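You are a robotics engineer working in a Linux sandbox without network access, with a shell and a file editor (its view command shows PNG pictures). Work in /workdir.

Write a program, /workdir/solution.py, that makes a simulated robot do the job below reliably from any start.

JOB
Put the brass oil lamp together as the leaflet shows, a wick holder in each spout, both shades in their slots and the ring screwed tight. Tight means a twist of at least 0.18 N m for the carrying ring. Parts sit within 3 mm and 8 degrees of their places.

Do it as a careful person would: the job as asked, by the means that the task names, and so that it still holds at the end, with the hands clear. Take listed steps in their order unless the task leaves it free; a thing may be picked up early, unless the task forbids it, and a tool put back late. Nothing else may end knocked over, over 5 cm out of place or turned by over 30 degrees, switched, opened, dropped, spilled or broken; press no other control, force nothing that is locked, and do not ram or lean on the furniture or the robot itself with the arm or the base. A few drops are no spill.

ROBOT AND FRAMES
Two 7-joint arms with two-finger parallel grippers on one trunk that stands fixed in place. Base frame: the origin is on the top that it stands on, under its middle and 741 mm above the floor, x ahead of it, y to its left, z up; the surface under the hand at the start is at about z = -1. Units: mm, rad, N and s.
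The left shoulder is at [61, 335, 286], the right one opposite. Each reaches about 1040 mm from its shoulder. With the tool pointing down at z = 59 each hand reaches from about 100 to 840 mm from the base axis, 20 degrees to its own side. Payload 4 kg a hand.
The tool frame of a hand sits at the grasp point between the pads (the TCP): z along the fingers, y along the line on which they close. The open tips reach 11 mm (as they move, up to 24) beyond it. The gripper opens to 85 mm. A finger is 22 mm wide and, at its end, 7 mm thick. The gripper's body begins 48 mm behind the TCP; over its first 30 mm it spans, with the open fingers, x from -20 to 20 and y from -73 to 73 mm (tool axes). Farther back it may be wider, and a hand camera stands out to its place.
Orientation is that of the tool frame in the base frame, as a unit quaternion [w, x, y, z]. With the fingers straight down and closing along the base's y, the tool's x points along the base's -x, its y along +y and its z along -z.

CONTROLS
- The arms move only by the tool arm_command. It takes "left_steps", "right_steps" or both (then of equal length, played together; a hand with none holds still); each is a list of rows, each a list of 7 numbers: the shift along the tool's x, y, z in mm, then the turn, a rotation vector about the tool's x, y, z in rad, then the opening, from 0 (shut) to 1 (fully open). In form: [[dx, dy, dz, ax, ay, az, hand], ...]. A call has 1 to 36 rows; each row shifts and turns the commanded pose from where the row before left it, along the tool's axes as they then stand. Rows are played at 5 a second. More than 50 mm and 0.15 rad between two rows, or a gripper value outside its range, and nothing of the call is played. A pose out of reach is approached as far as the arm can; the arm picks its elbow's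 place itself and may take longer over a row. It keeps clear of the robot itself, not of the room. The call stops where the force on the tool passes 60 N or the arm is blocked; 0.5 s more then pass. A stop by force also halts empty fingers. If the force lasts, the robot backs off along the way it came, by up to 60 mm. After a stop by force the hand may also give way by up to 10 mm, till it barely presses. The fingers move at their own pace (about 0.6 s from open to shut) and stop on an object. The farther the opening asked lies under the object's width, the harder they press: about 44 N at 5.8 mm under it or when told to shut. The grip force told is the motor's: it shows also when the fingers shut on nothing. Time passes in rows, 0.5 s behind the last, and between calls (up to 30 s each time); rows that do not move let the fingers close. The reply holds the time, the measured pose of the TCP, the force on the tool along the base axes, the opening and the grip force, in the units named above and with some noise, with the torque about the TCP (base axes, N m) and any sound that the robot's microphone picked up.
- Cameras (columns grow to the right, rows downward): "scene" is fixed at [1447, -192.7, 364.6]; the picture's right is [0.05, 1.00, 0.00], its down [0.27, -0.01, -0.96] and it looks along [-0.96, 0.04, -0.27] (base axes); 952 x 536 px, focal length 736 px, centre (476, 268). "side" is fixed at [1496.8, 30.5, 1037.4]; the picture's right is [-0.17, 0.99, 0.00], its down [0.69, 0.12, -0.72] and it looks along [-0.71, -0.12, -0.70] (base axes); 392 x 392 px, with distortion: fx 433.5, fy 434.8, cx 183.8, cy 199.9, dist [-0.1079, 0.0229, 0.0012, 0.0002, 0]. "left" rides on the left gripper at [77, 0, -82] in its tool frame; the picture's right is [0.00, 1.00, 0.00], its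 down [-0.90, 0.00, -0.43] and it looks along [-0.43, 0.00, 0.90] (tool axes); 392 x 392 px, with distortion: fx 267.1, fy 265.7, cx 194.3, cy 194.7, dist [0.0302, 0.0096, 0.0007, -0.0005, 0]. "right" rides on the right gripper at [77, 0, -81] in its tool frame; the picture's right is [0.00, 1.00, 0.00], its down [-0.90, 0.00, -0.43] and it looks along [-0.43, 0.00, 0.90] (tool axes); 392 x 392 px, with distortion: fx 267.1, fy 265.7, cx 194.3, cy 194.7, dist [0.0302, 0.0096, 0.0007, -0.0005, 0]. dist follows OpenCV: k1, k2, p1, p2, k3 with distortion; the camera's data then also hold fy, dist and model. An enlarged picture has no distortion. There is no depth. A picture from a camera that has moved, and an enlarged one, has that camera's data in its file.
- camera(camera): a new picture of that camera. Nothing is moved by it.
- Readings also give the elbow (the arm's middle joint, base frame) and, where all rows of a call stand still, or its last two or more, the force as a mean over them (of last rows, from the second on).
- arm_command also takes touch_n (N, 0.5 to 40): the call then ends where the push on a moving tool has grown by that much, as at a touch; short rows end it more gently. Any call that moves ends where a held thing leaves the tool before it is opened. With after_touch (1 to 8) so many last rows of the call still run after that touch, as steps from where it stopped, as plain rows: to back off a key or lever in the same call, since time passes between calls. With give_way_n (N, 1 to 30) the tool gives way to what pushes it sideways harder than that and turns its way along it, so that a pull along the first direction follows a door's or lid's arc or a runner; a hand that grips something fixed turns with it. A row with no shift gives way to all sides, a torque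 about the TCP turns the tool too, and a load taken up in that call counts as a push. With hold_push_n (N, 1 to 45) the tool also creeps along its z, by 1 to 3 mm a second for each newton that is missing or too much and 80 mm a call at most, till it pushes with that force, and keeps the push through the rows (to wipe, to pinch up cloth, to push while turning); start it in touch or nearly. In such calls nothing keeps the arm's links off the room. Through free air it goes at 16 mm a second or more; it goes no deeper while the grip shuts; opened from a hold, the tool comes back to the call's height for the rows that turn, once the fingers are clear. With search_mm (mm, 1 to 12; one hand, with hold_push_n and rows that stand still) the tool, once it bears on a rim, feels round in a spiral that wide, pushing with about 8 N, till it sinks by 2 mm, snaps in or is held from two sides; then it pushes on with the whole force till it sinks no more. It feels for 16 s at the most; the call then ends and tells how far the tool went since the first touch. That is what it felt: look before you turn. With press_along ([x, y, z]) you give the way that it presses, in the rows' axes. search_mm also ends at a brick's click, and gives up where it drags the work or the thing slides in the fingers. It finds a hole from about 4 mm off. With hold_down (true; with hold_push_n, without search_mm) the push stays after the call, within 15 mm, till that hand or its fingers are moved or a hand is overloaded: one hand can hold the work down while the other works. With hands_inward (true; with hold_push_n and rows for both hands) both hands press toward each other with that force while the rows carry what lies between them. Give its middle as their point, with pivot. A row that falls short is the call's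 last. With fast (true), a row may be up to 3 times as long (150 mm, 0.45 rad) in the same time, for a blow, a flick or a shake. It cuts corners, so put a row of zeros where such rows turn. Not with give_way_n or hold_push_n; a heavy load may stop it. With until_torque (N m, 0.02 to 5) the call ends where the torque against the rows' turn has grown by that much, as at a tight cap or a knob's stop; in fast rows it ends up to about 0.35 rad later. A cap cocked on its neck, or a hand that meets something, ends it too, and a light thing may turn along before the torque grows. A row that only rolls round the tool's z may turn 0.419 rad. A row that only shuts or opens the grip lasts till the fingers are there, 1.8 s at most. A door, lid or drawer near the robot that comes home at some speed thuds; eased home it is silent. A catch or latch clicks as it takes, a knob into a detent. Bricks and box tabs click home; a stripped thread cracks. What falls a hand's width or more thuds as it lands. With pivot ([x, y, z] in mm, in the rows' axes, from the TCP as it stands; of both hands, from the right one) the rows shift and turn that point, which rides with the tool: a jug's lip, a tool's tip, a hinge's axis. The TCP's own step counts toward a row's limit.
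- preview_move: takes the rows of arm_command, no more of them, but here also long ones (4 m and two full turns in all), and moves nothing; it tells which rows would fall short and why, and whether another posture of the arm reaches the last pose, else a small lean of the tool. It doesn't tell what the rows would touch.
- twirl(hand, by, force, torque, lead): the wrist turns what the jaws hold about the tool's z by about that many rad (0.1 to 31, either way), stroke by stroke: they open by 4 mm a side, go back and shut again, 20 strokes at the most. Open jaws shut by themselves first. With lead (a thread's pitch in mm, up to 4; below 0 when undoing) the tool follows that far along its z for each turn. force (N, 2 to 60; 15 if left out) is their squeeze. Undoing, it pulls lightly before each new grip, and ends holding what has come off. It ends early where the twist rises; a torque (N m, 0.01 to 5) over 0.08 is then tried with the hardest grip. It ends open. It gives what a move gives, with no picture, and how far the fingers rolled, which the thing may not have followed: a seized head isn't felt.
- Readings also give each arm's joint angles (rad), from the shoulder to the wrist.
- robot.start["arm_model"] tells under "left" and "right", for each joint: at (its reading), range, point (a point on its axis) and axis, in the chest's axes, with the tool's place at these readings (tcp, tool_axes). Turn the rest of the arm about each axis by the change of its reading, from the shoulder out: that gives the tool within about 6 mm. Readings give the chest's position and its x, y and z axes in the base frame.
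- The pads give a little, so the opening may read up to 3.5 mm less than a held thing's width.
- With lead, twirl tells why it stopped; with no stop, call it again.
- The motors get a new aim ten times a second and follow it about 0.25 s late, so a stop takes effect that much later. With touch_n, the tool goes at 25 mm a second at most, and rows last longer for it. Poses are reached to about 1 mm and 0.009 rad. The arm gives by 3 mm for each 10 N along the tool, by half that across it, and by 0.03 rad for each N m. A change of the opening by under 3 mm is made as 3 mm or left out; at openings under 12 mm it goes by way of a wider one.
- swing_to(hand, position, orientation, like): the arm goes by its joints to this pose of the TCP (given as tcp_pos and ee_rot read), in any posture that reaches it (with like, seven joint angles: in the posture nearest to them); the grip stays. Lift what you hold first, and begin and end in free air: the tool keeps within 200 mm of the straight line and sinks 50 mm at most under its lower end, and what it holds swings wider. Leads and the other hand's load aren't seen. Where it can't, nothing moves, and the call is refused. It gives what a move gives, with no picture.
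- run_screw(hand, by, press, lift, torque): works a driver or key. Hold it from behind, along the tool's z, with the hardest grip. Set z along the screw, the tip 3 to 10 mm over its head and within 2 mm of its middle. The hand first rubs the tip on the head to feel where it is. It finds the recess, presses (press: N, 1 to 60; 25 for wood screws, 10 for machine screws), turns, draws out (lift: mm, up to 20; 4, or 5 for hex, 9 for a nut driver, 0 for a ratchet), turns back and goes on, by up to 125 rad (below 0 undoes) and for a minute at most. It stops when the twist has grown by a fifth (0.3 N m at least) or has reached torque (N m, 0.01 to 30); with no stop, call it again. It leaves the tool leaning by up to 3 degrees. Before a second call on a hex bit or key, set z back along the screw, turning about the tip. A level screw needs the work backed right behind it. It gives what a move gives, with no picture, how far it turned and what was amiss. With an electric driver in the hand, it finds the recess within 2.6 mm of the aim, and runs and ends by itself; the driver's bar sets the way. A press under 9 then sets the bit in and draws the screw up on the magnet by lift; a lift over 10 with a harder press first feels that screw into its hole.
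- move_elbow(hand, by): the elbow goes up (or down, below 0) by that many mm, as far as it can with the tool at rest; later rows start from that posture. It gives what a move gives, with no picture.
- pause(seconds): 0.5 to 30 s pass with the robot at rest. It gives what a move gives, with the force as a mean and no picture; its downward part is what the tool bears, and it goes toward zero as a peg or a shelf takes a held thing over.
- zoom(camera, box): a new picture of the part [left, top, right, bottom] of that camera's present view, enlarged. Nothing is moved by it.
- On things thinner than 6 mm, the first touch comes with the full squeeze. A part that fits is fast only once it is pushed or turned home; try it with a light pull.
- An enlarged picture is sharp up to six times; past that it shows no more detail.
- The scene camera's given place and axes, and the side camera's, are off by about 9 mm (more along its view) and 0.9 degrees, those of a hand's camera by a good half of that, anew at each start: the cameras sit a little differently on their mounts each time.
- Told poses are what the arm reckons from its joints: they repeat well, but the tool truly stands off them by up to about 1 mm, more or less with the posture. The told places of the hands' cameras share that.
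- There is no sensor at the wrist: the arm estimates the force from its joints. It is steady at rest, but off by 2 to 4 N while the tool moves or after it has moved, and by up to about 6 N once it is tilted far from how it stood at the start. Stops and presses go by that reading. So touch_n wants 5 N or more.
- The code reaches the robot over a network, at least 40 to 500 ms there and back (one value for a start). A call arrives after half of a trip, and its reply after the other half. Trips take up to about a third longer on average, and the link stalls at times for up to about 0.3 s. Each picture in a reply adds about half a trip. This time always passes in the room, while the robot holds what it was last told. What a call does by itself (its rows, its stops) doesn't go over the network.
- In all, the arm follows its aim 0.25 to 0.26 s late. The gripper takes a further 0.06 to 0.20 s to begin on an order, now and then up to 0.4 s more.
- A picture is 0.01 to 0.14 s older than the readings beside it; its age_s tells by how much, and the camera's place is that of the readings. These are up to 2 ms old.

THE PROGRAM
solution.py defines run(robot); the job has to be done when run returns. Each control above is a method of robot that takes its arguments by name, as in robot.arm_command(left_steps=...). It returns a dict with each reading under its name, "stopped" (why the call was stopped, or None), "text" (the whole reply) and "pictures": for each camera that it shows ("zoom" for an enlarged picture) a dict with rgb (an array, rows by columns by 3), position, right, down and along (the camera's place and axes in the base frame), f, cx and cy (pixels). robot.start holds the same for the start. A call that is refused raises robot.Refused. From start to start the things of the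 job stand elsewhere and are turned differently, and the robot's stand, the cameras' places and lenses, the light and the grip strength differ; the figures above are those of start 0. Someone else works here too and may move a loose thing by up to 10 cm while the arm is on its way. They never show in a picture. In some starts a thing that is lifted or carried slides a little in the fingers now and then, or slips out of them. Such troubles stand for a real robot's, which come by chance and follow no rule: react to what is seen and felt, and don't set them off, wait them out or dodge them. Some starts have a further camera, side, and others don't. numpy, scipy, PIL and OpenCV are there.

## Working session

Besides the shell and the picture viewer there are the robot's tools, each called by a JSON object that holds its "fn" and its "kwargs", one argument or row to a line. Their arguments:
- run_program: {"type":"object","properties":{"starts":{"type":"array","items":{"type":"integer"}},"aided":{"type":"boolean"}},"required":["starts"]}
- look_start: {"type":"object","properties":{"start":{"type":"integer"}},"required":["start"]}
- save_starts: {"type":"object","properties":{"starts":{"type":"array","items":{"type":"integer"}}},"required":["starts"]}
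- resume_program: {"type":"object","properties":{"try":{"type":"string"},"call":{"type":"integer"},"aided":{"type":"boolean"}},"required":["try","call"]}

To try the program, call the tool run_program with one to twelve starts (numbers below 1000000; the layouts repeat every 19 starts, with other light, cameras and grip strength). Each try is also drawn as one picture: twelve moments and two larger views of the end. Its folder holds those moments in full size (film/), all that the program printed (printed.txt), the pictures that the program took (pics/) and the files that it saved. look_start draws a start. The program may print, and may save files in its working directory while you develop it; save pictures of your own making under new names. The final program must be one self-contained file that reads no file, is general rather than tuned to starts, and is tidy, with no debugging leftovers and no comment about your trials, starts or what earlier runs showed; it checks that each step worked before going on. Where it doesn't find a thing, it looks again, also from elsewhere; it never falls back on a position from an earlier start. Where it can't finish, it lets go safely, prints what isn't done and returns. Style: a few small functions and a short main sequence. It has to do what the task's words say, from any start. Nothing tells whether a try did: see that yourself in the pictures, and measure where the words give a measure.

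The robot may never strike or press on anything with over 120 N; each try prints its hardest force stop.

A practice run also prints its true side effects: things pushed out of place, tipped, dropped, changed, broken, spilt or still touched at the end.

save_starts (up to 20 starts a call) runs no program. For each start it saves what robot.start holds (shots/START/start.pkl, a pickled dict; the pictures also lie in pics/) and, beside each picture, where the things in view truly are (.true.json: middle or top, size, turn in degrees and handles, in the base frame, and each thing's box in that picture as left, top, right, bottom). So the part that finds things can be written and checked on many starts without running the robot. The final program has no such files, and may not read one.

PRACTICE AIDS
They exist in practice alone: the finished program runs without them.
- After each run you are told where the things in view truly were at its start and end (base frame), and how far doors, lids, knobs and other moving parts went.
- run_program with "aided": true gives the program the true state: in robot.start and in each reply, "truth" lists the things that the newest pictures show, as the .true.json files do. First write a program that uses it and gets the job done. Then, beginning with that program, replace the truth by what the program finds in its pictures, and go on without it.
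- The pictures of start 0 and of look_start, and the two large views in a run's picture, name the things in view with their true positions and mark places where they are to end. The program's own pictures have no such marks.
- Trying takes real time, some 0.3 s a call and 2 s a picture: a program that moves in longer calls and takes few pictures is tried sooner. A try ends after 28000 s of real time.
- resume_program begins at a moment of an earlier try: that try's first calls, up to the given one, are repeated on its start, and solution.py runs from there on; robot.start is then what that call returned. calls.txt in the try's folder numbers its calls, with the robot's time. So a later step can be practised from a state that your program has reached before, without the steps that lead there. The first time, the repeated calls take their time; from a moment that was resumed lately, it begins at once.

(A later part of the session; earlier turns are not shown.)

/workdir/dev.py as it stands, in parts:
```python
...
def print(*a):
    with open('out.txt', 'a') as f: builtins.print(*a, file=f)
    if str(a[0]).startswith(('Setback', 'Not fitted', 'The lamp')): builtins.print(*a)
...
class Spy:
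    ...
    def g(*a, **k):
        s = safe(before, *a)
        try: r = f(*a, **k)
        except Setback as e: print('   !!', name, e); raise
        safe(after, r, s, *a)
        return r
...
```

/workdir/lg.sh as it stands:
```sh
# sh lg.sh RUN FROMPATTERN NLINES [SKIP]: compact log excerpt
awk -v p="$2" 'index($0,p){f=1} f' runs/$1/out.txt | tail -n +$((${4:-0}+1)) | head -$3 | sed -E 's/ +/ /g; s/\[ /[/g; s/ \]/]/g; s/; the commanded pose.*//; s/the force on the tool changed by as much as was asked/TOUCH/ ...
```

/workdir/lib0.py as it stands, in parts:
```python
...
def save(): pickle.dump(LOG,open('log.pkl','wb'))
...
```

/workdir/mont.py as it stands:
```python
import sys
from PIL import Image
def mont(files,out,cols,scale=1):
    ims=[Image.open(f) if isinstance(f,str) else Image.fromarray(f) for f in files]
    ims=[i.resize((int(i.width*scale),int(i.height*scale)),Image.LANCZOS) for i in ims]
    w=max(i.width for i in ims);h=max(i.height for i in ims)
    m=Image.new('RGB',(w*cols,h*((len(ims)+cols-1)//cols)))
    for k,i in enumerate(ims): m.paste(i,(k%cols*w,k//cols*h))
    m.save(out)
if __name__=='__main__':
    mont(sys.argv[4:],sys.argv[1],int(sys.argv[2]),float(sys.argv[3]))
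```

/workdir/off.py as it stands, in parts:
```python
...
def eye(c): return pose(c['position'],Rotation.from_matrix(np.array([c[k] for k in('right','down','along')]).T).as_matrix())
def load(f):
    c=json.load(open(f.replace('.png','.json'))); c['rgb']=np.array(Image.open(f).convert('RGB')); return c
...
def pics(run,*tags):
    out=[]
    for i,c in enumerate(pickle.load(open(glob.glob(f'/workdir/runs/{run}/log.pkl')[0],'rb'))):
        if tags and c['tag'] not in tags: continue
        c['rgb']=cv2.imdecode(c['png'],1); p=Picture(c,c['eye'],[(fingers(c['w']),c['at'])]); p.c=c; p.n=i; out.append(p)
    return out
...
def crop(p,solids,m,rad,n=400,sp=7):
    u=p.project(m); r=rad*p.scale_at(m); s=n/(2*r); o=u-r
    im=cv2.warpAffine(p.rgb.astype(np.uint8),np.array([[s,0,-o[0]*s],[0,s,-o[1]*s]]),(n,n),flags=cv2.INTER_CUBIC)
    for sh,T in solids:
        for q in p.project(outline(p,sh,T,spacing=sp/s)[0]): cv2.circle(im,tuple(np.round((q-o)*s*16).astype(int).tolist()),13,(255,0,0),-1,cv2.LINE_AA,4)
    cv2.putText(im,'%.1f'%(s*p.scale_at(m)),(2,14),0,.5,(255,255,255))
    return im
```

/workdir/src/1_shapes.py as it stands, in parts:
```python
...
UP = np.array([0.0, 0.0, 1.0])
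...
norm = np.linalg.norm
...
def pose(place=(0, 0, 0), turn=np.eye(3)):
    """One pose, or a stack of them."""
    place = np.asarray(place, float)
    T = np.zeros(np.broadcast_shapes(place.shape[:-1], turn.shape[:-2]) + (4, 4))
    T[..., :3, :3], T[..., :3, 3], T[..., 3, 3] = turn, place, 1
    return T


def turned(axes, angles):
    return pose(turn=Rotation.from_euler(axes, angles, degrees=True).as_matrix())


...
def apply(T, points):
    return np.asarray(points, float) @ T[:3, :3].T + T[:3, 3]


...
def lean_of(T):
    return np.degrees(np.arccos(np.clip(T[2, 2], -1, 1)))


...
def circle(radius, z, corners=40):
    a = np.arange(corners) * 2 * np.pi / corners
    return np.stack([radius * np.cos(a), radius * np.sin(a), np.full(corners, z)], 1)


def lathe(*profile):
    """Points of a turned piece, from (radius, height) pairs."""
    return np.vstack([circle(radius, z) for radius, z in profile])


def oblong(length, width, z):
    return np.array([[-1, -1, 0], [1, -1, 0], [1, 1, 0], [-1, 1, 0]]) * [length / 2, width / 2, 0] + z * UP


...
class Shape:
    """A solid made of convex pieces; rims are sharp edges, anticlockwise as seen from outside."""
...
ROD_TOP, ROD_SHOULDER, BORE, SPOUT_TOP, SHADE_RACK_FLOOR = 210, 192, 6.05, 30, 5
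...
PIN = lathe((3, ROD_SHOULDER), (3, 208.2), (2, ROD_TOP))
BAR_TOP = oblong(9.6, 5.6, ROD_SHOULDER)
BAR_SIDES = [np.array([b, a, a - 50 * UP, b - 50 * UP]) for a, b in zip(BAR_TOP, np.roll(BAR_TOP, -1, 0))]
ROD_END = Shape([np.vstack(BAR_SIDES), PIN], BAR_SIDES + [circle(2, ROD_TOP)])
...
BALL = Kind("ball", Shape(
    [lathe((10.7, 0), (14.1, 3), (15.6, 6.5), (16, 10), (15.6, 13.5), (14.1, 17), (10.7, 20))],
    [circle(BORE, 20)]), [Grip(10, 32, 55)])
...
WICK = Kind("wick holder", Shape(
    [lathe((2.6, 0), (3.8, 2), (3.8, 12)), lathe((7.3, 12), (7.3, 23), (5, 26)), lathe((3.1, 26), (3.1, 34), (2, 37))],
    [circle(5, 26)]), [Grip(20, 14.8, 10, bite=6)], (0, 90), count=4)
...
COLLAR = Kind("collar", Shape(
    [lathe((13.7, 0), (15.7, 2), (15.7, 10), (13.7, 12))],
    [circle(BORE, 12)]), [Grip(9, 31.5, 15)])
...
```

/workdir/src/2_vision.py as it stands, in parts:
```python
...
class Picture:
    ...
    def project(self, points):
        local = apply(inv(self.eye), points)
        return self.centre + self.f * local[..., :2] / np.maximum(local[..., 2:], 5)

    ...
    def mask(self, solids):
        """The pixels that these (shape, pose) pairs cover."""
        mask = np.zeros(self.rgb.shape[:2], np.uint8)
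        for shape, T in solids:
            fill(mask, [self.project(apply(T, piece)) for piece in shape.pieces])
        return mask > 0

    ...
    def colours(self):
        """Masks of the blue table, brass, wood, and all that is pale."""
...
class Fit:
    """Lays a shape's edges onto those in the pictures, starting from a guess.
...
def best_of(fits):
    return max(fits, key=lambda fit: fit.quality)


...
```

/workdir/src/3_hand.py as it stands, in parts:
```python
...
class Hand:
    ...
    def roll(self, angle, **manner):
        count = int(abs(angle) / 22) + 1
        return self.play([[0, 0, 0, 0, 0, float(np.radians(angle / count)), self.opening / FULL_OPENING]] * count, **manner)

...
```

View /workdir/start0/pics/000_scene.png

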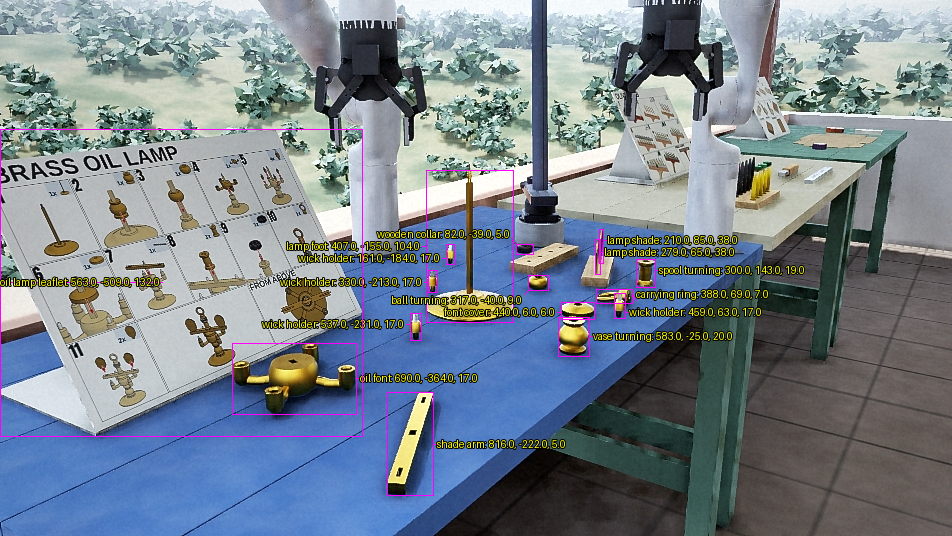

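```bash
cd /workdir && for s in 1 13 19 0 7; do echo "--- $s"; grep -n -E "thud|^== wick|   home" runs/012_start$s/out.txt | sed -E 's/ +/ /g' | cut -c1-200 | sed -n 4,13p; done
```

```text
--- 1
97:== wick holder [171.04 -0.62 -4. ] [-0. -0. 0.] cpu 36 call 186
120: home True [-0.66 -0.54 -2.12]
124:== wick holder [196. 259.5 -4.01] [ 0. -0. -0.] cpu 40 call 218
142: home True [ 0.33 0.67 -2.7 ]
146:== wick holder [ 81.42 -49.99 -6.75] [-0. -0. -0.] cpu 43 call 245
164: home True [ 0.16 -1.21 -1.83]
168:== wick holder [ 12.19 -89.05 -6.75] [ 0. -0. -0.] cpu 46 call 272
183: home True [-0.91 -0.32 -1.86]
184:#292 t400.5 stay l [127.4 -87.9 131.6] [ -59.43 -0.36 -179.93] w 28.5 F [0.3, -0.6, 1.4] Mz 0.25 q [ 1.2 0.5 -0.3 1.8 0.2 0.8 -0.6] heard: thud
185:#294 t402.8 let_go l [126.8 -88.1 207.4] [ -59.43 -0.45 -179.87] w 28.5 F [0.5, -0.2, -0.2] Mz 0.12 q [ 1.1 0.4 -0.4 1.7 0.2 1. -0.5] heard: thud, thud, thud, thud
--- 13
79:== wick holder [328.53 -84.83 -4. ] [-0. 0. -0.] cpu 26 call 130
98: home True [-0.07 -1.04 -2.41]
102:== wick holder [109.17 263.94 -8.85] [-0. -0. -0.] cpu 29 call 158
119: home True [ 0.32 -0.25 -1.49]
123:== wick holder [-24.03 157.74 -8.85] [ 0. -0. 0.] cpu 31 call 184
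138: home True [-0.11 0.49 -0.8 ]
142:== wick holder [ 110.43 -166.14 -8.85] [-0. 0. 0.] cpu 34 call 207
158:#229 t345.8 lower l [ 412. -224.4 130.8] [-71.45 -10.38 179.12] w 14.8 F [1.9, 1.1, 5.2] Mz 0.11 q [ 0.6 1. -0.9 1.1 0.8 1.2 -0.2] heard: thud, thud
159: home True [-0.06 -0.42 -2.18]
160:#230 t346.9 stay l [ 411.6 -223.8 129.4] [-71.45 -10.38 179.12] w 27.6 F [2.2, -0.4, 0.5] Mz -0.06 q [ 0.6 1. -1. 1.1 0.8 1.2 -0.2] heard: thud, thud
--- 19
80:== wick holder [ 332.12 -214.71 -4.01] [ 0. -0. 0.] cpu 26 call 132
97: home True [ 0.51 0.86 -1.2 ]
101:== wick holder [461.22 61.69 -5.19] [-0. -0. -0.] cpu 29 call 157
116: home True [ 0.75 -0.23 -0.28]
120:== wick holder [ 164.68 -187.31 -5.19] [ 0. -0. 0.] cpu 32 call 180
138: home True [ 0.62 -0.37 -0.41]
142:== wick holder [ 538.82 -231.25 -5.19] [-0. -0. 0.] cpu 34 call 207
159:#230 t338.4 lower r [ 345.5 -166.1 133.5] [ -36.41 -9.87 -179.89] w 14.8 F [0.5, 0.4, 0.0] Mz 0.18 q [ 0.5 0.3 -0.2 2.2 0.4 0.6 -1.6] heard: thud, thud, thud stopped in row 4 (right hand): the for
160: home True [-0.4 0.04 -0.46]
182: home True [0.41 0.18 1.59]
--- 0
80:== wick holder [ 329.43 -214.24 -4. ] [ 0. -0. 0.] cpu 26 call 134
100: home True [1.07 0.05 0.17]
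104:== wick holder [459.37 63.78 -3.24] [-0. -0. 0.] cpu 29 call 163
119: home True [0.56 0.13 0.09]
123:== wick holder [ 164.51 -188.08 -3.24] [-0. -0. 0.] cpu 32 call 186
141: home True [ 1.11 -1.1 1.5 ]
145:== wick holder [ 538.35 -231.46 -3.24] [-0. -0. -0.] cpu 35 call 213
161: home True [ 0.57 -0.13 1.4 ]
185: home True [-0.85 0.07 9.04]
207: home True [0.38 0.13 0.58]
--- 7
86:== wick holder [318.35 74.57 -12.3 ] [-0. -0. 0.] cpu 26 call 140
103: home True [-0.12 1.11 1.15]
107:== wick holder [221.77 67.54 -12.3 ] [-0. -0. 0.] cpu 29 call 165
122: home True [ 0.48 -0.69 1.04]
126:== wick holder [212.58 -51.92 -12.3 ] [ 0. -0. 0.] cpu 32 call 188
142: home True [-0.14 0.37 1.61]
146:== wick holder [ 67.95 40.37 -12.3 ] [-0. -0. -0.] cpu 35 call 213
162: home True [0.37 0.28 4.25]
182: home True [0.2 0.56 3.29]
202: home True [-0.56 -0.1 0.6 ]
```

```bash
cd /workdir && python ih.py '012*'; grep -h -A12 "== font cover" runs/012_start0/out.txt | head -3 | cut -c1-200; W=200 sh lg.sh 012_start0 "== carrying" 75 | cut -c1-170 | sed -E 's/ q \[[^]]*\]//'
```

```text
012_start0 carrying ring true drop 0.2 fit up 1.5 fw 3.1 errz -0.3 errfw 1.0 tilt 6 rot [-3.7 -3.6  3.1] pic 81 q 0.86
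012_start6 wick holder true drop 3.7 fit up 0.5 fw 0.9 errz 2.5 errfw -0.7 tilt 179 rot [-0.1  2.9 -0.2] pic 60 q 0.64
vase 7 errz,errfw,drop mean [0.2 0.2 0.1] sd [0.3 0.5 0.4]
ball 7 errz,errfw,drop mean [ 3.1 -0.5  0.3] sd [0.5 0.4 0.6]
font 7 errz,errfw,drop mean [-0.3  0.4 -0. ] sd [0.5 0.7 1.1]
wick holder 29 errz,errfw,drop mean [0.  0.2 0.1] sd [1.2 0.7 0.8]
font cover 14 errz,errfw,drop mean [-0.5  0.4  0. ] sd [0.6 0.4 0.2]
shade arm 6 errz,errfw,drop mean [-1.2  0.3 -0.2] sd [1.  0.6 0.8]
spool 6 errz,errfw,drop mean [-0.3  0.3  0. ] sd [0.8 0.3 0.4]
collar 7 errz,errfw,drop mean [ 0.5  0.4 -0.4] sd [1.5 0.8 0.3]
carrying ring 8 errz,errfw,drop mean [-0.8  0.4 -0.3] sd [0.7 0.7 0.8]
shade 5 errz,errfw,drop mean [-1.9 -0.  -0.2] sd [0.9 0.6 0.3]
== font cover [440.62   5.52  -3.2 ] [-0.  0. -0.] cpu 38 call 238
   plans 277
#240 t397.2 travel r [ 337.1 -159.7  359.1] [ -35.18   -9.91 -179.75] w 28.5 F [-3.4, 0.3, -1.6] Mz -0.18 q [ 0.4 -0.  -0.3  1.7  0.2  1.4 -1.3]
== carrying ring [402.53 91.44 9.61] [-33.36 -0.01 100.44] cpu 51 call 344
 plans 0
 plans 43
#348 t587.3 set_out l [351.2 13.1 69.] [56.3 -55.7 -179] w 52.4 F [1.8, 1.1, -1.2] Mz 0.3
 plan left take [56.64 55.44] leave [75. -45.] w 39 [16.33 -0. 42.14]
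#351 t589.8 take l [365.7 35.5 52.3] [57.5 -55.87 179] w 52.4 F [1.5, -1.2, -1.2] Mz 0.46
#353 t593.0 take l [378.4 54.5 20.2] [57.6 -55.76 179] w 52.4 F [3.0, 2.4, -0.5] Mz 0.53
#354 t594.9 stay l [378.8 54.3 21.2] [57.5 -55.86 179] w 38.8 F [0.5, 1.7, 1.9] Mz 0.3
#355 t597.2 take l [351.3 14.2 68.4] [57.0 -55.76 179] w 38.8 F [2.1, 1.7, -4.5] Mz 0.19
 took [403.28 92.35 9.86] [-32.87 -0.12 100.81] err [1.24 1.6 -2.08] true yaw -34.0 tilt 101 pic 80
#357 t603.2 travel l [526.1 48.9 59.] [75.3 45.34 -179] w 38.8 F [0.8, -2.7, -2.5] Mz -0.18
 in hand moved [1.08 1.16 -3.26] [-3.66 -3.57 3.09] err [0.58 0.91 -0.34] true yaw -14.0 tilt 6 pic 81
#360 t606.0 put_down l [524.6 44.9 45.7] [79.1 40.71 -173] w 38.8 F [2.5, 0.0, -1.5] Mz -0.06
#361 t608.3 lower l [524.4 45.2 41.8] [79.2 40.79 -173] w 38.8 F [0.3, -1.5, -0.1] Mz 0.12 stopped in row 7: TOUCH
#362 t609.6 stay l [524.4 45.2 41.7] [79.2 40.79 -173] w 52.4 F [0.8, -2.0, -0.6] Mz 0.09
#364 t612.2 let_go l [538.9 82.2 102.2] [79.2 40.79 -173] w 52.4 F [1.0, -2.7, -2.8] Mz -0.12
== carrying ring [520. 30. -3.23] [-15. 0. 0.] cpu 53 call 364
 plans 16
#366 t615.8 travel l [538.4 83.5 359.7] [79.1 40.76 -173] w 52.4 F [1.2, -1.1, -1.1] Mz -0.2
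#367 t621.1 swing l [379.9 560.2 380.6] [30.0 -0.08 179] w 52.4 F [1.5, -3.2, -1.1] Mz -0.02
#371 t627.8 set_out r [518.2 30.6 124.4] [-14.7 0.08 179.76] w 19.4 F [-1.9, -1.1, 1.6] Mz 0.01
 plan right take [-15. 0.] leave [75.24 0.] w 6.6 [0. -0. 53.62]
#374 t630.7 take r [519.8 29.3 94.6] [-14.7 -0.01 179.89] w 19.4 F [-0.9, 0.5, 2.6] Mz 0.06
#376 t633.8 take r [519.6 31.6 51.2] [-14.1 -0.09 -179] w 19.4 F [-1.4, -0.7, 1.0] Mz 0.06
#377 t635.5 stay r [519.6 31.6 51.2] [-14.1 -0.07 -179] w 6.8 F [-1.2, -0.6, 1.0] Mz 0.05
#378 t637.7 take r [518.9 30.4 125.3] [-14.2 -0.24 179] w 6.8 F [0.0, -0.7, -1.1] Mz -0.03
 took [519.45 30.55 -3.19] [-14.34 -0. 0.] err [-0.55 0.55 -2.84] true yaw -15.0 tilt 0 pic 82
#380 t644.1 travel r [418.4 -170. 275.8] [75.2 -0.17 -179] w 6.8 F [-0.5, -0.1, 0.4] Mz 0.07
 in hand moved [-0.22 -0.63 -0.88] [-0.34 0.44 -0.37] err [-0.34 -1.17 -2.37] true yaw 75.0 tilt 1 pic 83
 seat [406.85 -156.17 194.77] [-120.68 0. 0.] moved [-0.78 -1.51] 15.9 err [-0.15 -1.17 -2.23] true yaw 144.0 tilt 0 pic 84 q [0.91 0.96 0.96 0.93 0.98 0.95 0.95 0.96 0.9
#384 t648.7 settle r [407.1 -155.5 266.8] [59.2 0.33 -179] w 6.8 F [0.5, -0.2, -2.9] Mz -0.05
#385 t651.2 lower r [407. -155.9 252.9] [59.3 0.33 -179] w 6.5 F [-2.7, -0.8, 0.8] Mz -0.07 stopped in row 9: TOUCH
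 home True [0.3 -0.18 4.62]
#386 t652.7 stay r [407. -155.9 252.9] [59.3 0.33 -179] w 6.5 F [-2.7, -0.7, 0.7] Mz -0.07
#387 t656.8 roll r [407.1 -155.1 252.4] [-68.6 0.41 179] w 6.5 F [-2.0, 2.0, 3.2] Mz 0.01
#388 t658.7 stay r [407.1 -155.2 252.3] [-68.9 0.41 179] w 55.1 F [-1.8, 0.6, -0.9] Mz -0.02
#389 t662.1 roll r [407.1 -156.1 249.8] [111.3 -0.31 -179] w 55.1 F [-1.3, 2.5, 1.1] Mz -0.06
#390 t663.1 grip_anew r [406.9 -154.9 251.2] [111.3 -0.31 -179] w 55.1 F [-4.0, 0.1, -1.8] Mz -0.02
#391 t664.7 stay r [407.2 -154.8 251.2] [111.1 -0.31 -179] w 6.5 F [-1.8, 1.1, -1.6] Mz -0.02
#392 t670.3 roll r [407.5 -156.1 250.2] [-68.4 0.34 179] w 6.5 F [-0.7, -1.1, 9.1] Mz -0.14
#393 t672.2 stay r [407.6 -156.3 250.1] [-68.5 0.31 179] w 55.5 F [-0.7, 1.4, 2.4] Mz -0.11
#394 t675.6 roll r [406.8 -155.1 247.5] [112.0 -0.35 -179] w 55.5 F [-0.1, 0.4, 0.1] Mz -0.04
#395 t676.7 grip_anew r [406.9 -155.3 251.3] [111.7 -0.19 -179] w 55.5 F [-1.3, -0.5, -1.3] Mz -0.07
#396 t678.3 stay r [407.2 -155.2 250.9] [111.6 -0.25 -179.55] w 6.5 F [0.1, 0.4, -1.6] Mz -0.08
#397 t683.8 roll r [407.5 -155.6 250.4] [-68.6 0.34 179] w 6.5 F [-2.1, 0.6, 6.8] Mz 0.0
#398 t685.7 stay r [407.5 -155.8 250.3] [-68.6 0.34 179] w 55.1 F [-0.5, 1.8, -0.2] Mz -0.03
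#399 t689.2 roll r [407.3 -156.2 246.6] [111.3 -0.34 -179] w 55.1 F [-0.9, 0.4, 1.3] Mz 0.0
#400 t690.3 grip_anew r [407. -154.9 251.7] [111.5 -0.31 -179] w 55.1 F [-1.2, -0.4, -1.5] Mz -0.09
#401 t691.8 stay r [407.3 -155.1 251.8] [111.5 -0.31 -179] w 6.5 F [-0.7, 1.1, -1.3] Mz -0.12
#402 t697.2 roll r [407.5 -155.9 251.] [-68.8 0.34 179] w 6.5 F [-3.0, -2.7, 6.0] Mz 0.01
#403 t699.1 stay r [407.5 -155.9 250.9] [-68.8 0.31 179] w 55.5 F [-0.9, 0.6, -1.2] Mz -0.03
#404 t702.5 roll r [407.6 -155.3 247.9] [111.6 -0.19 -179.46] w 55.5 F [0.2, 0.8, -0.7] Mz -0.13
#405 t703.6 grip_anew r [407.4 -155.3 251.5] [111.3 -0.09 -179] w 55.5 F [-0.3, 2.2, -2.4] Mz -0.17
#406 t705.2 stay r [407.3 -155.3 251.1] [111.3 -0.09 -179] w 6.5 F [-0.7, 1.6, -2.6] Mz -0.15
#407 t713.9 roll r [407.3 -155.4 250.4] [-67.9 0.22 179] w 6.5 F [-0.6, -0.8, 7.0] Mz 0.03
#408 t715.7 stay r [407.4 -155.3 250.4] [-67.9 0.32 179] w 55.1 F [-0.8, 0.7, 0.9] Mz 0.0
#409 t719.2 roll r [406.9 -154.6 247.4] [111.7 -0.41 -179] w 55.1 F [-0.1, -0.6, -0.4] Mz -0.17
#410 t720.2 grip_anew r [406.9 -155.9 250.7] [111.3 -0.15 -179] w 55.1 F [-0.7, -0.4, -1.6] Mz -0.09
#411 t721.8 stay r [407.3 -155.6 250.3] [111.7 -0.32 -179] w 6.5 F [0.7, 0.5, -1.3] Mz -0.13
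#412 t729.5 roll r [407.4 -155.5 249.6] [-68.8 0.41 179] w 6.5 F [-3.2, -0.3, 7.1] Mz -0.08
#413 t731.3 stay r [407.3 -155.7 249.5] [-68.8 0.41 179] w 55.1 F [-2.2, 0.1, 0.3] Mz -0.11
#414 t734.7 roll r [407.3 -155.8 247.2] [111.6 -0.53 -179.36] w 55.1 F [-2.0, 1.0, 0.4] Mz -0.03
#415 t735.8 grip_anew r [407.2 -155.9 251.4] [111.3 -0.44 -179] w 55.1 F [-4.4, 0.1, -1.6] Mz -0.03
#416 t737.2 stay r [407.6 -155.8 251.2] [111.3 -0.44 -179] w 6.5 F [-3.5, 0.1, -1.2] Mz -0.05
#417 t742.8 roll r [407.5 -155.2 250.6] [-68.6 0.44 179] w 6.8 F [-2.9, -2.4, 7.6] Mz -0.03
#418 t744.7 stay r [407.5 -155.2 250.5] [-68.8 0.44 179] w 55.1 F [-1.2, -0.6, 0.5] Mz -0.05
#419 t748.2 roll r [407.5 -155.6 247.3] [111.3 -0.44 -179] w 55.1 F [-0.8, 0.5, -2.2] Mz -0.02
#420 t749.2 grip_anew r [407.5 -155.7 251.5] [111.0 -0.28 -179] w 55.1 F [-0.9, 2.0, -1.3] Mz -0.12
#421 t750.7 stay r [407.6 -155.6 251.6] [111.0 -0.28 -179] w 6.8 F [-1.4, 1.9, -1.0] Mz -0.11
#422 t756.2 roll r [407.3 -155. 251.] [-68.4 0.41 179.58] w 6.8 F [-2.7, -1.1, 4.3] Mz -0.01
#423 t758.1 stay r [407.4 -154.9 251.] [-68.4 0.41 179.58] w 55.1 F [-1.1, 0.3, -2.2] Mz -0.04
#424 t761.6 roll r [406.9 -155.4 247.8] [111.5 -0.44 -179] w 55.1 F [-1.6, 0.0, 0.8] Mz -0.1
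#425 t762.6 grip_anew r [407.7 -154.8 251.2] [111.3 -0.28 -179] w 55.1 F [-1.6, 0.5, -1.9] Mz -0.06
#426 t764.4 stay r [407.3 -155.1 251.] [111.3 -0.31 -179] w 6.8 F [-4.6, -0.3, -1.3] Mz -0.08
#427 t768.3 roll r [407.6 -155.2 250.7] [35.8 0.37 -179] w 6.8 F [-2.3, 1.1, -1.8] Mz -0.33 stopped in row 4: the torque grew by the am
```

```bash
cd /workdir && cp -r src /tmp/src_012 && cat > /tmp/yaw.py <<'EOF'
exec(open('/workdir/off.py').read())
L=170
S2=[np.array([b, a, a - L * UP, b - L * UP]) for a, b in zip(BAR_TOP, np.roll(BAR_TOP, -1, 0))]
R2=Shape([np.vstack(S2), PIN], S2 + [circle(2, ROD_TOP)])
R3=Shape([np.vstack(BAR_SIDES), PIN], BAR_SIDES + [BAR_TOP, circle(2, ROD_TOP)])
E=[];ims=[]
for s in (0,1,5,6,7,13,19):
    P=[p for p in pics(f'012_start{s}','look_at_seat') if p.c['fits'] and p.c['fits'][0][0]=='ROD_END'][:3]
    row=[]
    for p in P:
        t=[t for t in p.c['truth'] if 'foot' in t['name']][0]; g=p.c['fits'][0][3]; e=[]
        for sh in (ROD_END,R2,R3):
            f=best_of(Fit(sh,g@turned('z',y),[p],(2,2,.3,.2,.2,6)) for y in (0,0,-10,10))
            e.append((np.degrees(np.arctan2(f.pose[1,0],f.pose[0,0]))-t['yaw']+90)%180-90)
            if sh is ROD_END and abs(e[0])>2.5 and len(ims)<6: ims.append(crop(p,[(sh,f.pose)],apply(f.pose,(0,0,195)),14,300,9))
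        row.append(e)
    E.append(row); print(s,np.array(row).T.round(1).tolist())
E=np.array(E); print(np.sqrt((E**2).mean((0,1))), np.sqrt((E.mean(1)**2).mean(0)))
Image.fromarray(np.hstack(ims[:4])).save('/tmp/m.png')
EOF
python /tmp/yaw.py; head -c 600 runs/012_start6/calls.txt; grep -n -E "thud" runs/012_start6/out.txt | cut -c1-150
```

```text
0 [[88.6, 5.0, 0.8], [88.0, 3.3, 2.8], [88.4, -5.0, 1.7]]
1 [[56.7, -3.3, -0.9], [56.3, -3.7, -0.0], [57.5, -3.2, 0.4]]
5 [[2.5, -1.5, 2.7], [2.1, -1.2, 2.1], [-2.1, -1.5, 3.1]]
6 [[54.4, 0.8, -0.3], [61.5, 0.6, 3.7], [57.3, 0.9, -0.3]]
7 [[-4.0, 2.7, 3.8], [-4.0, 2.4, -1.1], [-4.0, -0.2, 4.6]]
13 [[5.8, -3.1, 0.0], [5.3, -3.2, -0.9], [4.7, -2.8, 0.6]]
19 [[54.7, 1.7, -1.1], [54.9, 1.8, 1.4], [48.7, 1.4, -1.2]]
[28.58 29.15 28.37] [16.79 17.53 15.93]
1 0.1 s preview_move
2 1.0 s arm_command
3 8.8 s swing_to
4 9.0 s zoom
5 9.3 s zoom
6 11.9 s preview_move
7 13.4 s arm_command
8 22.0 s swing_to
9 22.2 s zoom
10 22.5 s zoom
11 25.2 s preview_move
12 29.1 s arm_command
13 29.2 s zoom
14 29.6 s zoom
15 31.1 s zoom
16 33.0 s zoom
17 34.4 s zoom
18 35.4 s zoom
19 36.3 s zoom
20 37.0 s zoom
21 37.5 s preview_move
22 39.4 s arm_command
23 39.6 s zoom
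24 40.0 s zoom
25 40.4 s zoom
26 40.9 s zoom
27 42.0 s zoom
28 42.9 s zoom
29 44.0 s zoom
30 50.2 s swing_to
31 50.4 s preview_move
32 51.8 s arm_command
33 52.0 s zoom
34 52.4 s zoom
35 53.2 s preview
```

View /tmp/m.png

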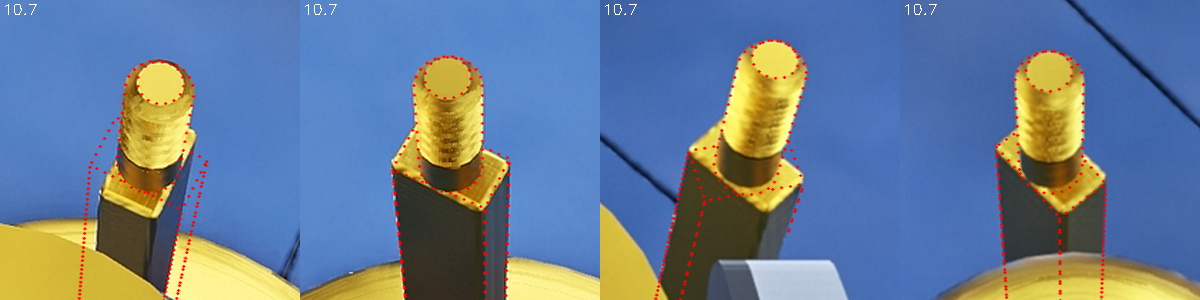

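```bash
cd /workdir && for s in 0 1 5 6 7 13 19; do echo "-- $s: $(awk '/^== /{k=$2" "$3} /stay.*(spiral|felt|search|sank|first touch)/{printf "%s; ", k}' runs/012_start$s/out.txt)"; done; grep -h -E "first touch" runs/012_start*/out.txt | sed -E 's/.*\] (The|the|It|it)/\1/' | cut -c1-220 | head -5; python - <<'EOF'
import pickle,numpy as np
for s in (0,7,13,19):
    L=pickle.load(open(f'/workdir/runs/012_start{s}/log.pkl','rb'))
    for c in L[::-1]:
        if c['tag']=='is_seated' and len(c['truth'] or [])>8: break
    f=[t for t in c['truth'] if 'foot' in t['name']][0]
    print(s,[(t['name'][:9],round(float(np.hypot(*(np.array(t['centre'])-f['centre'])[:2])),1),t['centre'][2]-f['centre'][2]+105,round((t['yaw']-f['yaw']+90)%180-90),t['tilt']) for t in c['truth'] if any(k in t['name'] for k in('oil font','arm','wick','lamp shade'))])
EOF
```

```text
-- 0: wick holder; 
-- 1: 
-- 5: wick holder; 
-- 6: font [; 
-- 7: vase [360.95; collar [; collar [; collar [; collar [; 
-- 13: 
-- 19: wick holder; 
the right tool went since the first touch: [1.1, 0.0, -9.7] stopped in row 2 (right hand): it sank and bears again, or is held from two sides; the commanded pose is now the measured one
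the right tool went since the first touch: [-0.6, -0.3, -6.1] stopped in row 2 (right hand): it sank and bears again, or is held from two sides; the commanded pose is now the measured one
the right tool went since the first touch: [-1.5, -0.1, -6.6] stopped in row 2 (right hand): it sank and bears again, or is held from two sides; the commanded pose is now the measured one
the left tool went since the first touch: [1.2, 1.2, -80.0]
the left tool went since the first touch: [-1.2, 0.2, -79.8]
0 [('oil font', 1.0, 102.0, 1, 0), ('wick hold', 61.7, 120.0, 83, 0), ('wick hold', 60.8, 120.0, -82, 0), ('wick hold', 62.0, 120.0, -2, 0), ('wick hold', 61.8, 120.0, -83, 0), ('shade arm', 1.0, 140.0, -4, 0), ('lamp shad', 70.9, 169.0, -4, 0), ('lamp shad', 72.5, 169.0, -4, 0)]
7 [('oil font', 0.0, 102.0, 2, 0), ('wick hold', 62.0, 121.0, -15, 0), ('wick hold', 62.0, 120.0, -54, 0), ('wick hold', 62.0, 121.0, -38, 0), ('wick hold', 61.0, 121.0, -81, 0), ('shade arm', 0.0, 140.0, -4, 0), ('lamp shad', 385.6, 40.0, 23, 0), ('lamp shad', 457.8, 40.0, 23, 0)]
13 [('oil font', 1.0, 102.0, 2, 0), ('wick hold', 193.4, 8.0, -87, 90), ('wick hold', 2451.1, -732.0, -22, 90), ('wick hold', 61.0, 121.0, 58, 0), ('wick hold', 120.1, 8.0, 56, 90), ('shade arm', 0.0, 140.0, 0, 0), ('lamp shad', 257.2, 40.0, -74, 0), ('lamp shad', 324.5, 40.0, -74, 0)]
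19 [('oil font', 0.0, 102.0, 1, 0), ('wick hold', 106.6, 7.0, -89, 90), ('wick hold', 61.1, 120.0, 76, 0), ('wick hold', 189.7, 7.0, -51, 90), ('wick hold', 85.9, 7.0, -58, 90), ('shade arm', 0.0, 140.0, 1, 0), ('lamp shad', 71.6, 169.0, 0, 0), ('lamp shad', 72.5, 169.0, 1, 0)]
```

```bash
cd /workdir && cat > /tmp/yaw.py <<'EOF'
exec(open('/workdir/off.py').read())
def rod(sh,a,b,sides=True,r=3):
    top=oblong(a,b,sh); S=[np.array([q, p, p - 100 * UP, q - 100 * UP]) for p, q in zip(top, np.roll(top, -1, 0))]
    return Shape([np.vstack(S), lathe((r, sh), (r, 208.2), (2, ROD_TOP))], (S if sides else [top]) + [circle(2, ROD_TOP)])
D=[]
for s in (0,1,5,6,7,13,19):
    for p in [p for p in pics(f'012_start{s}','look_at_seat') if p.c['fits'] and p.c['fits'][0][0]=='ROD_END'][:5]:
        t=[t for t in p.c['truth'] if 'foot' in t['name']][0]; g=max(p.c['fits'],key=lambda f:f[2])[1]
        m=apply(g,(0,0,205)); e=p.eye[:3,3]; m=e+(m-e)*(t['centre'][2]+100-e[2])/(m[2]-e[2])
        D.append((p,pose(m-205*UP)@turned('z',t['yaw']),t['yaw']))
for par in [(192,9.6,5.6),(191,9.6,5.6),(190,9.6,5.6),(189,9.6,5.6),(191,9.6,5.6,False),(190,9.6,5.6,False),(190,9.8,5.9,False),(190,9.3,5.4,False)]:
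    sh=rod(*par); E=[];Q=[]
    for p,g,yaw in D:
        f=best_of(Fit(sh,g@turned('z',y),[p],(1,1,.3,.2,.2,6)) for y in (-5,5))
        E.append((np.degrees(np.arctan2(f.pose[1,0],f.pose[0,0]))-yaw+90)%180-90); Q.append(f.quality)
    print(par,len(E),np.sqrt(np.mean(np.square(E))).round(2),np.abs(E).max().round(1),np.mean(Q).round(3))
EOF
python /tmp/yaw.py
```

```text
(192, 9.6, 5.6) 33 2.68 4.9 0.779
(191, 9.6, 5.6) 33 2.49 5.6 0.747
(190, 9.6, 5.6) 33 3.37 12.9 0.714
(189, 9.6, 5.6) 33 2.88 5.2 0.693
(191, 9.6, 5.6, False) 33 3.36 10.9 0.786
(190, 9.6, 5.6, False) 33 4.15 13.0 0.748
(190, 9.8, 5.9, False) 33 2.58 7.3 0.729
(190, 9.3, 5.4, False) 33 5.06 14.1 0.744
```

```bash
cd /workdir && python - <<'EOF'
s=open('/tmp/yaw.py').read()
a=s.index('def rod'); b=s.index('D=[]')
s=s[:a]+'''def rod(sh,a,b,bev,cham,sides=False):
    def ring(a,b,z,c):
        if not c: return oblong(a,b,z)
        P=np.vstack([oblong(a,b-2*c,z),oblong(a-2*c,b,z)]); return P[np.argsort(np.arctan2(P[:,1],P[:,0]))]
    top=ring(a,b,sh-bev,cham); S=[np.array([q, p, p - 100 * UP, q - 100 * UP]) for p, q in zip(top, np.roll(top, -1, 0))]
    return Shape([np.vstack(S+[oblong(a-2*bev,b-2*bev,sh)]), lathe((3, sh), (3, 208.2), (2, ROD_TOP))], (S if sides else [top]) + [circle(2, ROD_TOP)])
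'''+s[b:]
a=s.index('for par in'); b=s.index('    sh=rod')
s=s[:a]+'for par in [(192,9.6,5.6,.8,0,True),(192,10,6,.8,.5),(192,10,6,.6,.35),(192,10,6,1,.6),(191.5,10,6,.6,.4),(192,9.8,5.8,.7,.3),(192,9.6,5.6,.7,0)]:\n'+s[b:]
open('/tmp/yaw.py','w').write(s)
EOF
python /tmp/yaw.py
```

```text
(192, 9.6, 5.6, 0.8, 0, True) 33 2.25 5.1 0.772
(192, 10, 6, 0.8, 0.5) 33 2.27 8.4 0.793
(192, 10, 6, 0.6, 0.35) 33 2.08 6.9 0.81
(192, 10, 6, 1, 0.6) 33 3.85 12.0 0.782
(191.5, 10, 6, 0.6, 0.4) 33 3.04 8.5 0.776
(192, 9.8, 5.8, 0.7, 0.3) 33 1.82 7.0 0.825
(192, 9.6, 5.6, 0.7, 0) 33 2.09 6.9 0.813
```

```bash
cd /workdir && cat > /tmp/cot.py <<'EOF'
exec(open('/workdir/off.py').read())
COTTON=Shape(WICK.shape.pieces[2:])
def share(p,T):
    m=p.mask([(COTTON,T)]); return round(float(p.colours.pale[m].sum()/max(m.sum(),1)),2)
ims=[]
for s in (0,1,5,6,7,13,19):
    P=pics(f'012_start{s}'); pos=[];neg=[];ly=[]
    for i,p in enumerate(P):
        F=[f for f in p.c['fits'] if f[0]=='WICK']
        if p.c['tag']=='is_seated' and F:
            f=max(F,key=lambda f:f[2]); pos.append(share(p,f[1])); neg.append(share(P[i-1],f[1]))
            if len(pos)==1: ims.append(crop(p,[],apply(f[1],(0,0,25)),16,150))
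        for f in F:
            if 80<lean_of(f[1])<100 and f[2]>.6 and any('wick' in t['name'] and t['tilt']>80 and norm(apply(f[1],(0,0,18))-t['centre'])<8 for t in p.c['truth'] or []):
                ly.append((share(p,f[1]),share(p,f[1]@pose(37*UP)@turned('y',180))))
    print(s,pos,neg,ly)
Image.fromarray(np.hstack(ims)).save('/tmp/m.png')
for name,kind,key in (('BALL',BALL,'ball'),('COLLAR',COLLAR,'collar')):
  for k in (1,1.01,1.02,1.03):
    sh=Shape([q*[k,k,1] for q in kind.shape.pieces],kind.shape.rims); E=[];Q=[]
    for s in (0,1,5,6,7,13,19):
        for p in [p for p in pics(f'012_start{s}','look_in_hand') if p.c['fits'][0][0]==name][:1]:
            f=best_of(Fit(sh,p.c['fits'][0][3],[p],(1.5,1,.7,.5,.5,.5),p.c['at'][:3,:3]) for _ in range(2))
            t=[t for t in p.c['truth'] if key in t['name']][0]; E.append((apply(f.pose,sh.bounds[0,4:6].mean()*UP)-t['centre'])[2]);Q.append(f.quality)
    print(name,k,np.round(E,1),np.mean(Q).round(2),t['size'])
EOF
python /tmp/cot.py
```

```text
0 [0.99, 0.99, 1.0, 1.0] [0.05, 0.06, 0.04, 0.06] []
1 [0.99, 0.02, 0.99, 0.98] [0.0, 0.0, 0.04, 0.05] []
5 [0.99, 0.98, 0.98, 0.99] [0.0, 0.0, 0.04, 0.04] []
6 [1.0, 0.99, 0.99, 0.0] [0.05, 0.0, 0.05, 0.0] [(0.15, 0.94), (0.17, 0.88), (0.01, 0.37)]
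7 [0.99, 0.99, 0.98, 0.98] [0.05, 0.0, 0.0, 0.0] []
13 [1.0, 0.97, 0.99, 1.0] [0.08, 0.0, 0.05, 0.0] [(0.93, 0.14), (1.0, 0.07), (0.95, 0.17), (0.93, 0.17), (0.94, 0.08), (1.0, 0.12), (1.0, 0.15), (0.11, 0.99), (0.94, 0.09)]
19 [0.99, 0.98, 0.99, 1.0] [0.06, 0.06, 0.03, 0.05] []
BALL 1 [ 0.2  2.4  2.7 -0.7 -2.9  2.5  0.3] 0.76 [32.0, 32.0, 20.0]
BALL 1.01 [-0.8  1.7  2.2  0.2 -2.6  1.7 -0.8] 0.79 [32.0, 32.0, 20.0]
BALL 1.02 [ 1.5  0.8  1.1  0.3 -2.6  0.8  1.4] 0.86 [32.0, 32.0, 20.0]
BALL 1.03 [ 0.4 -0.1  0.1 -0.6 -3.1 -0.2  0.4] 0.82 [32.0, 32.0, 20.0]
COLLAR 1 [-0.2  1.7 -0.6 -1.6 -0.6  0.4] 0.76 [32.0, 32.0, 12.0]
COLLAR 1.01 [-1.2  0.7 -1.5 -2.3 -1.6 -0.7] 0.75 [32.0, 32.0, 12.0]
COLLAR 1.02 [-2.2 -0.2 -2.5 -2.8 -1.2 -1.8] 0.75 [32.0, 32.0, 12.0]
COLLAR 1.03 [-3.1 -0.7 -3.4 -1.4 -1.9 -2.8] 0.76 [32.0, 32.0, 12.0]
```

View /tmp/m.png

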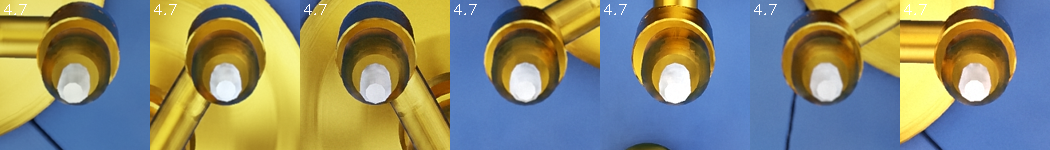

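```bash
cd /workdir && cat > /tmp/cot2.py <<'EOF'
exec(open('/workdir/off.py').read())
ims=[]
for s,k in ((1,1),(6,3)):
    P=[p for p in pics(f'012_start{s}','is_seated') if p.c['fits'][0][0]=='WICK']; p=P[k]
    f=max(p.c['fits'],key=lambda f:f[2]); ims.append(crop(p,[(WICK.shape,f[1])],apply(f[1],(0,0,25)),20,260))
    u=p.project(apply(f[1],(0,0,35))).astype(int); print(p.rgb[u[1],u[0]],f[2],[(t['centre'],t['tilt']) for t in p.c['truth'] if 'wick' in t['name']])
for p in [p for p in pics('012_start1','take') if any(f[0]=='WICK' for f in p.c['fits'])][:2]:
    f=[f for f in p.c['fits'] if f[0]=='WICK'][-1]; ims.append(crop(p,[],apply(f[1],(0,0,25)),20,260))
Image.fromarray(np.hstack(ims)).save('/tmp/m.png')
EOF
python /tmp/cot2.py
```

```text
[200. 169.  51.] 0.7667554250873874 [([78.0, -53.0, 10.0], 0), ([128.0, -175.0, 112.0], 0), ([215.0, -174.0, 112.0], 0), ([7.0, -88.0, 10.0], 0)]
[147. 106.  19.] 0.7675523483024544 [([304.0, -167.0, 115.0], 180), ([425.0, -142.0, 116.0], 0), ([378.0, -216.0, 116.0], 0), ([352.0, -94.0, 116.0], 0), ([122.0, -124.0, 3.0], 0)]
```

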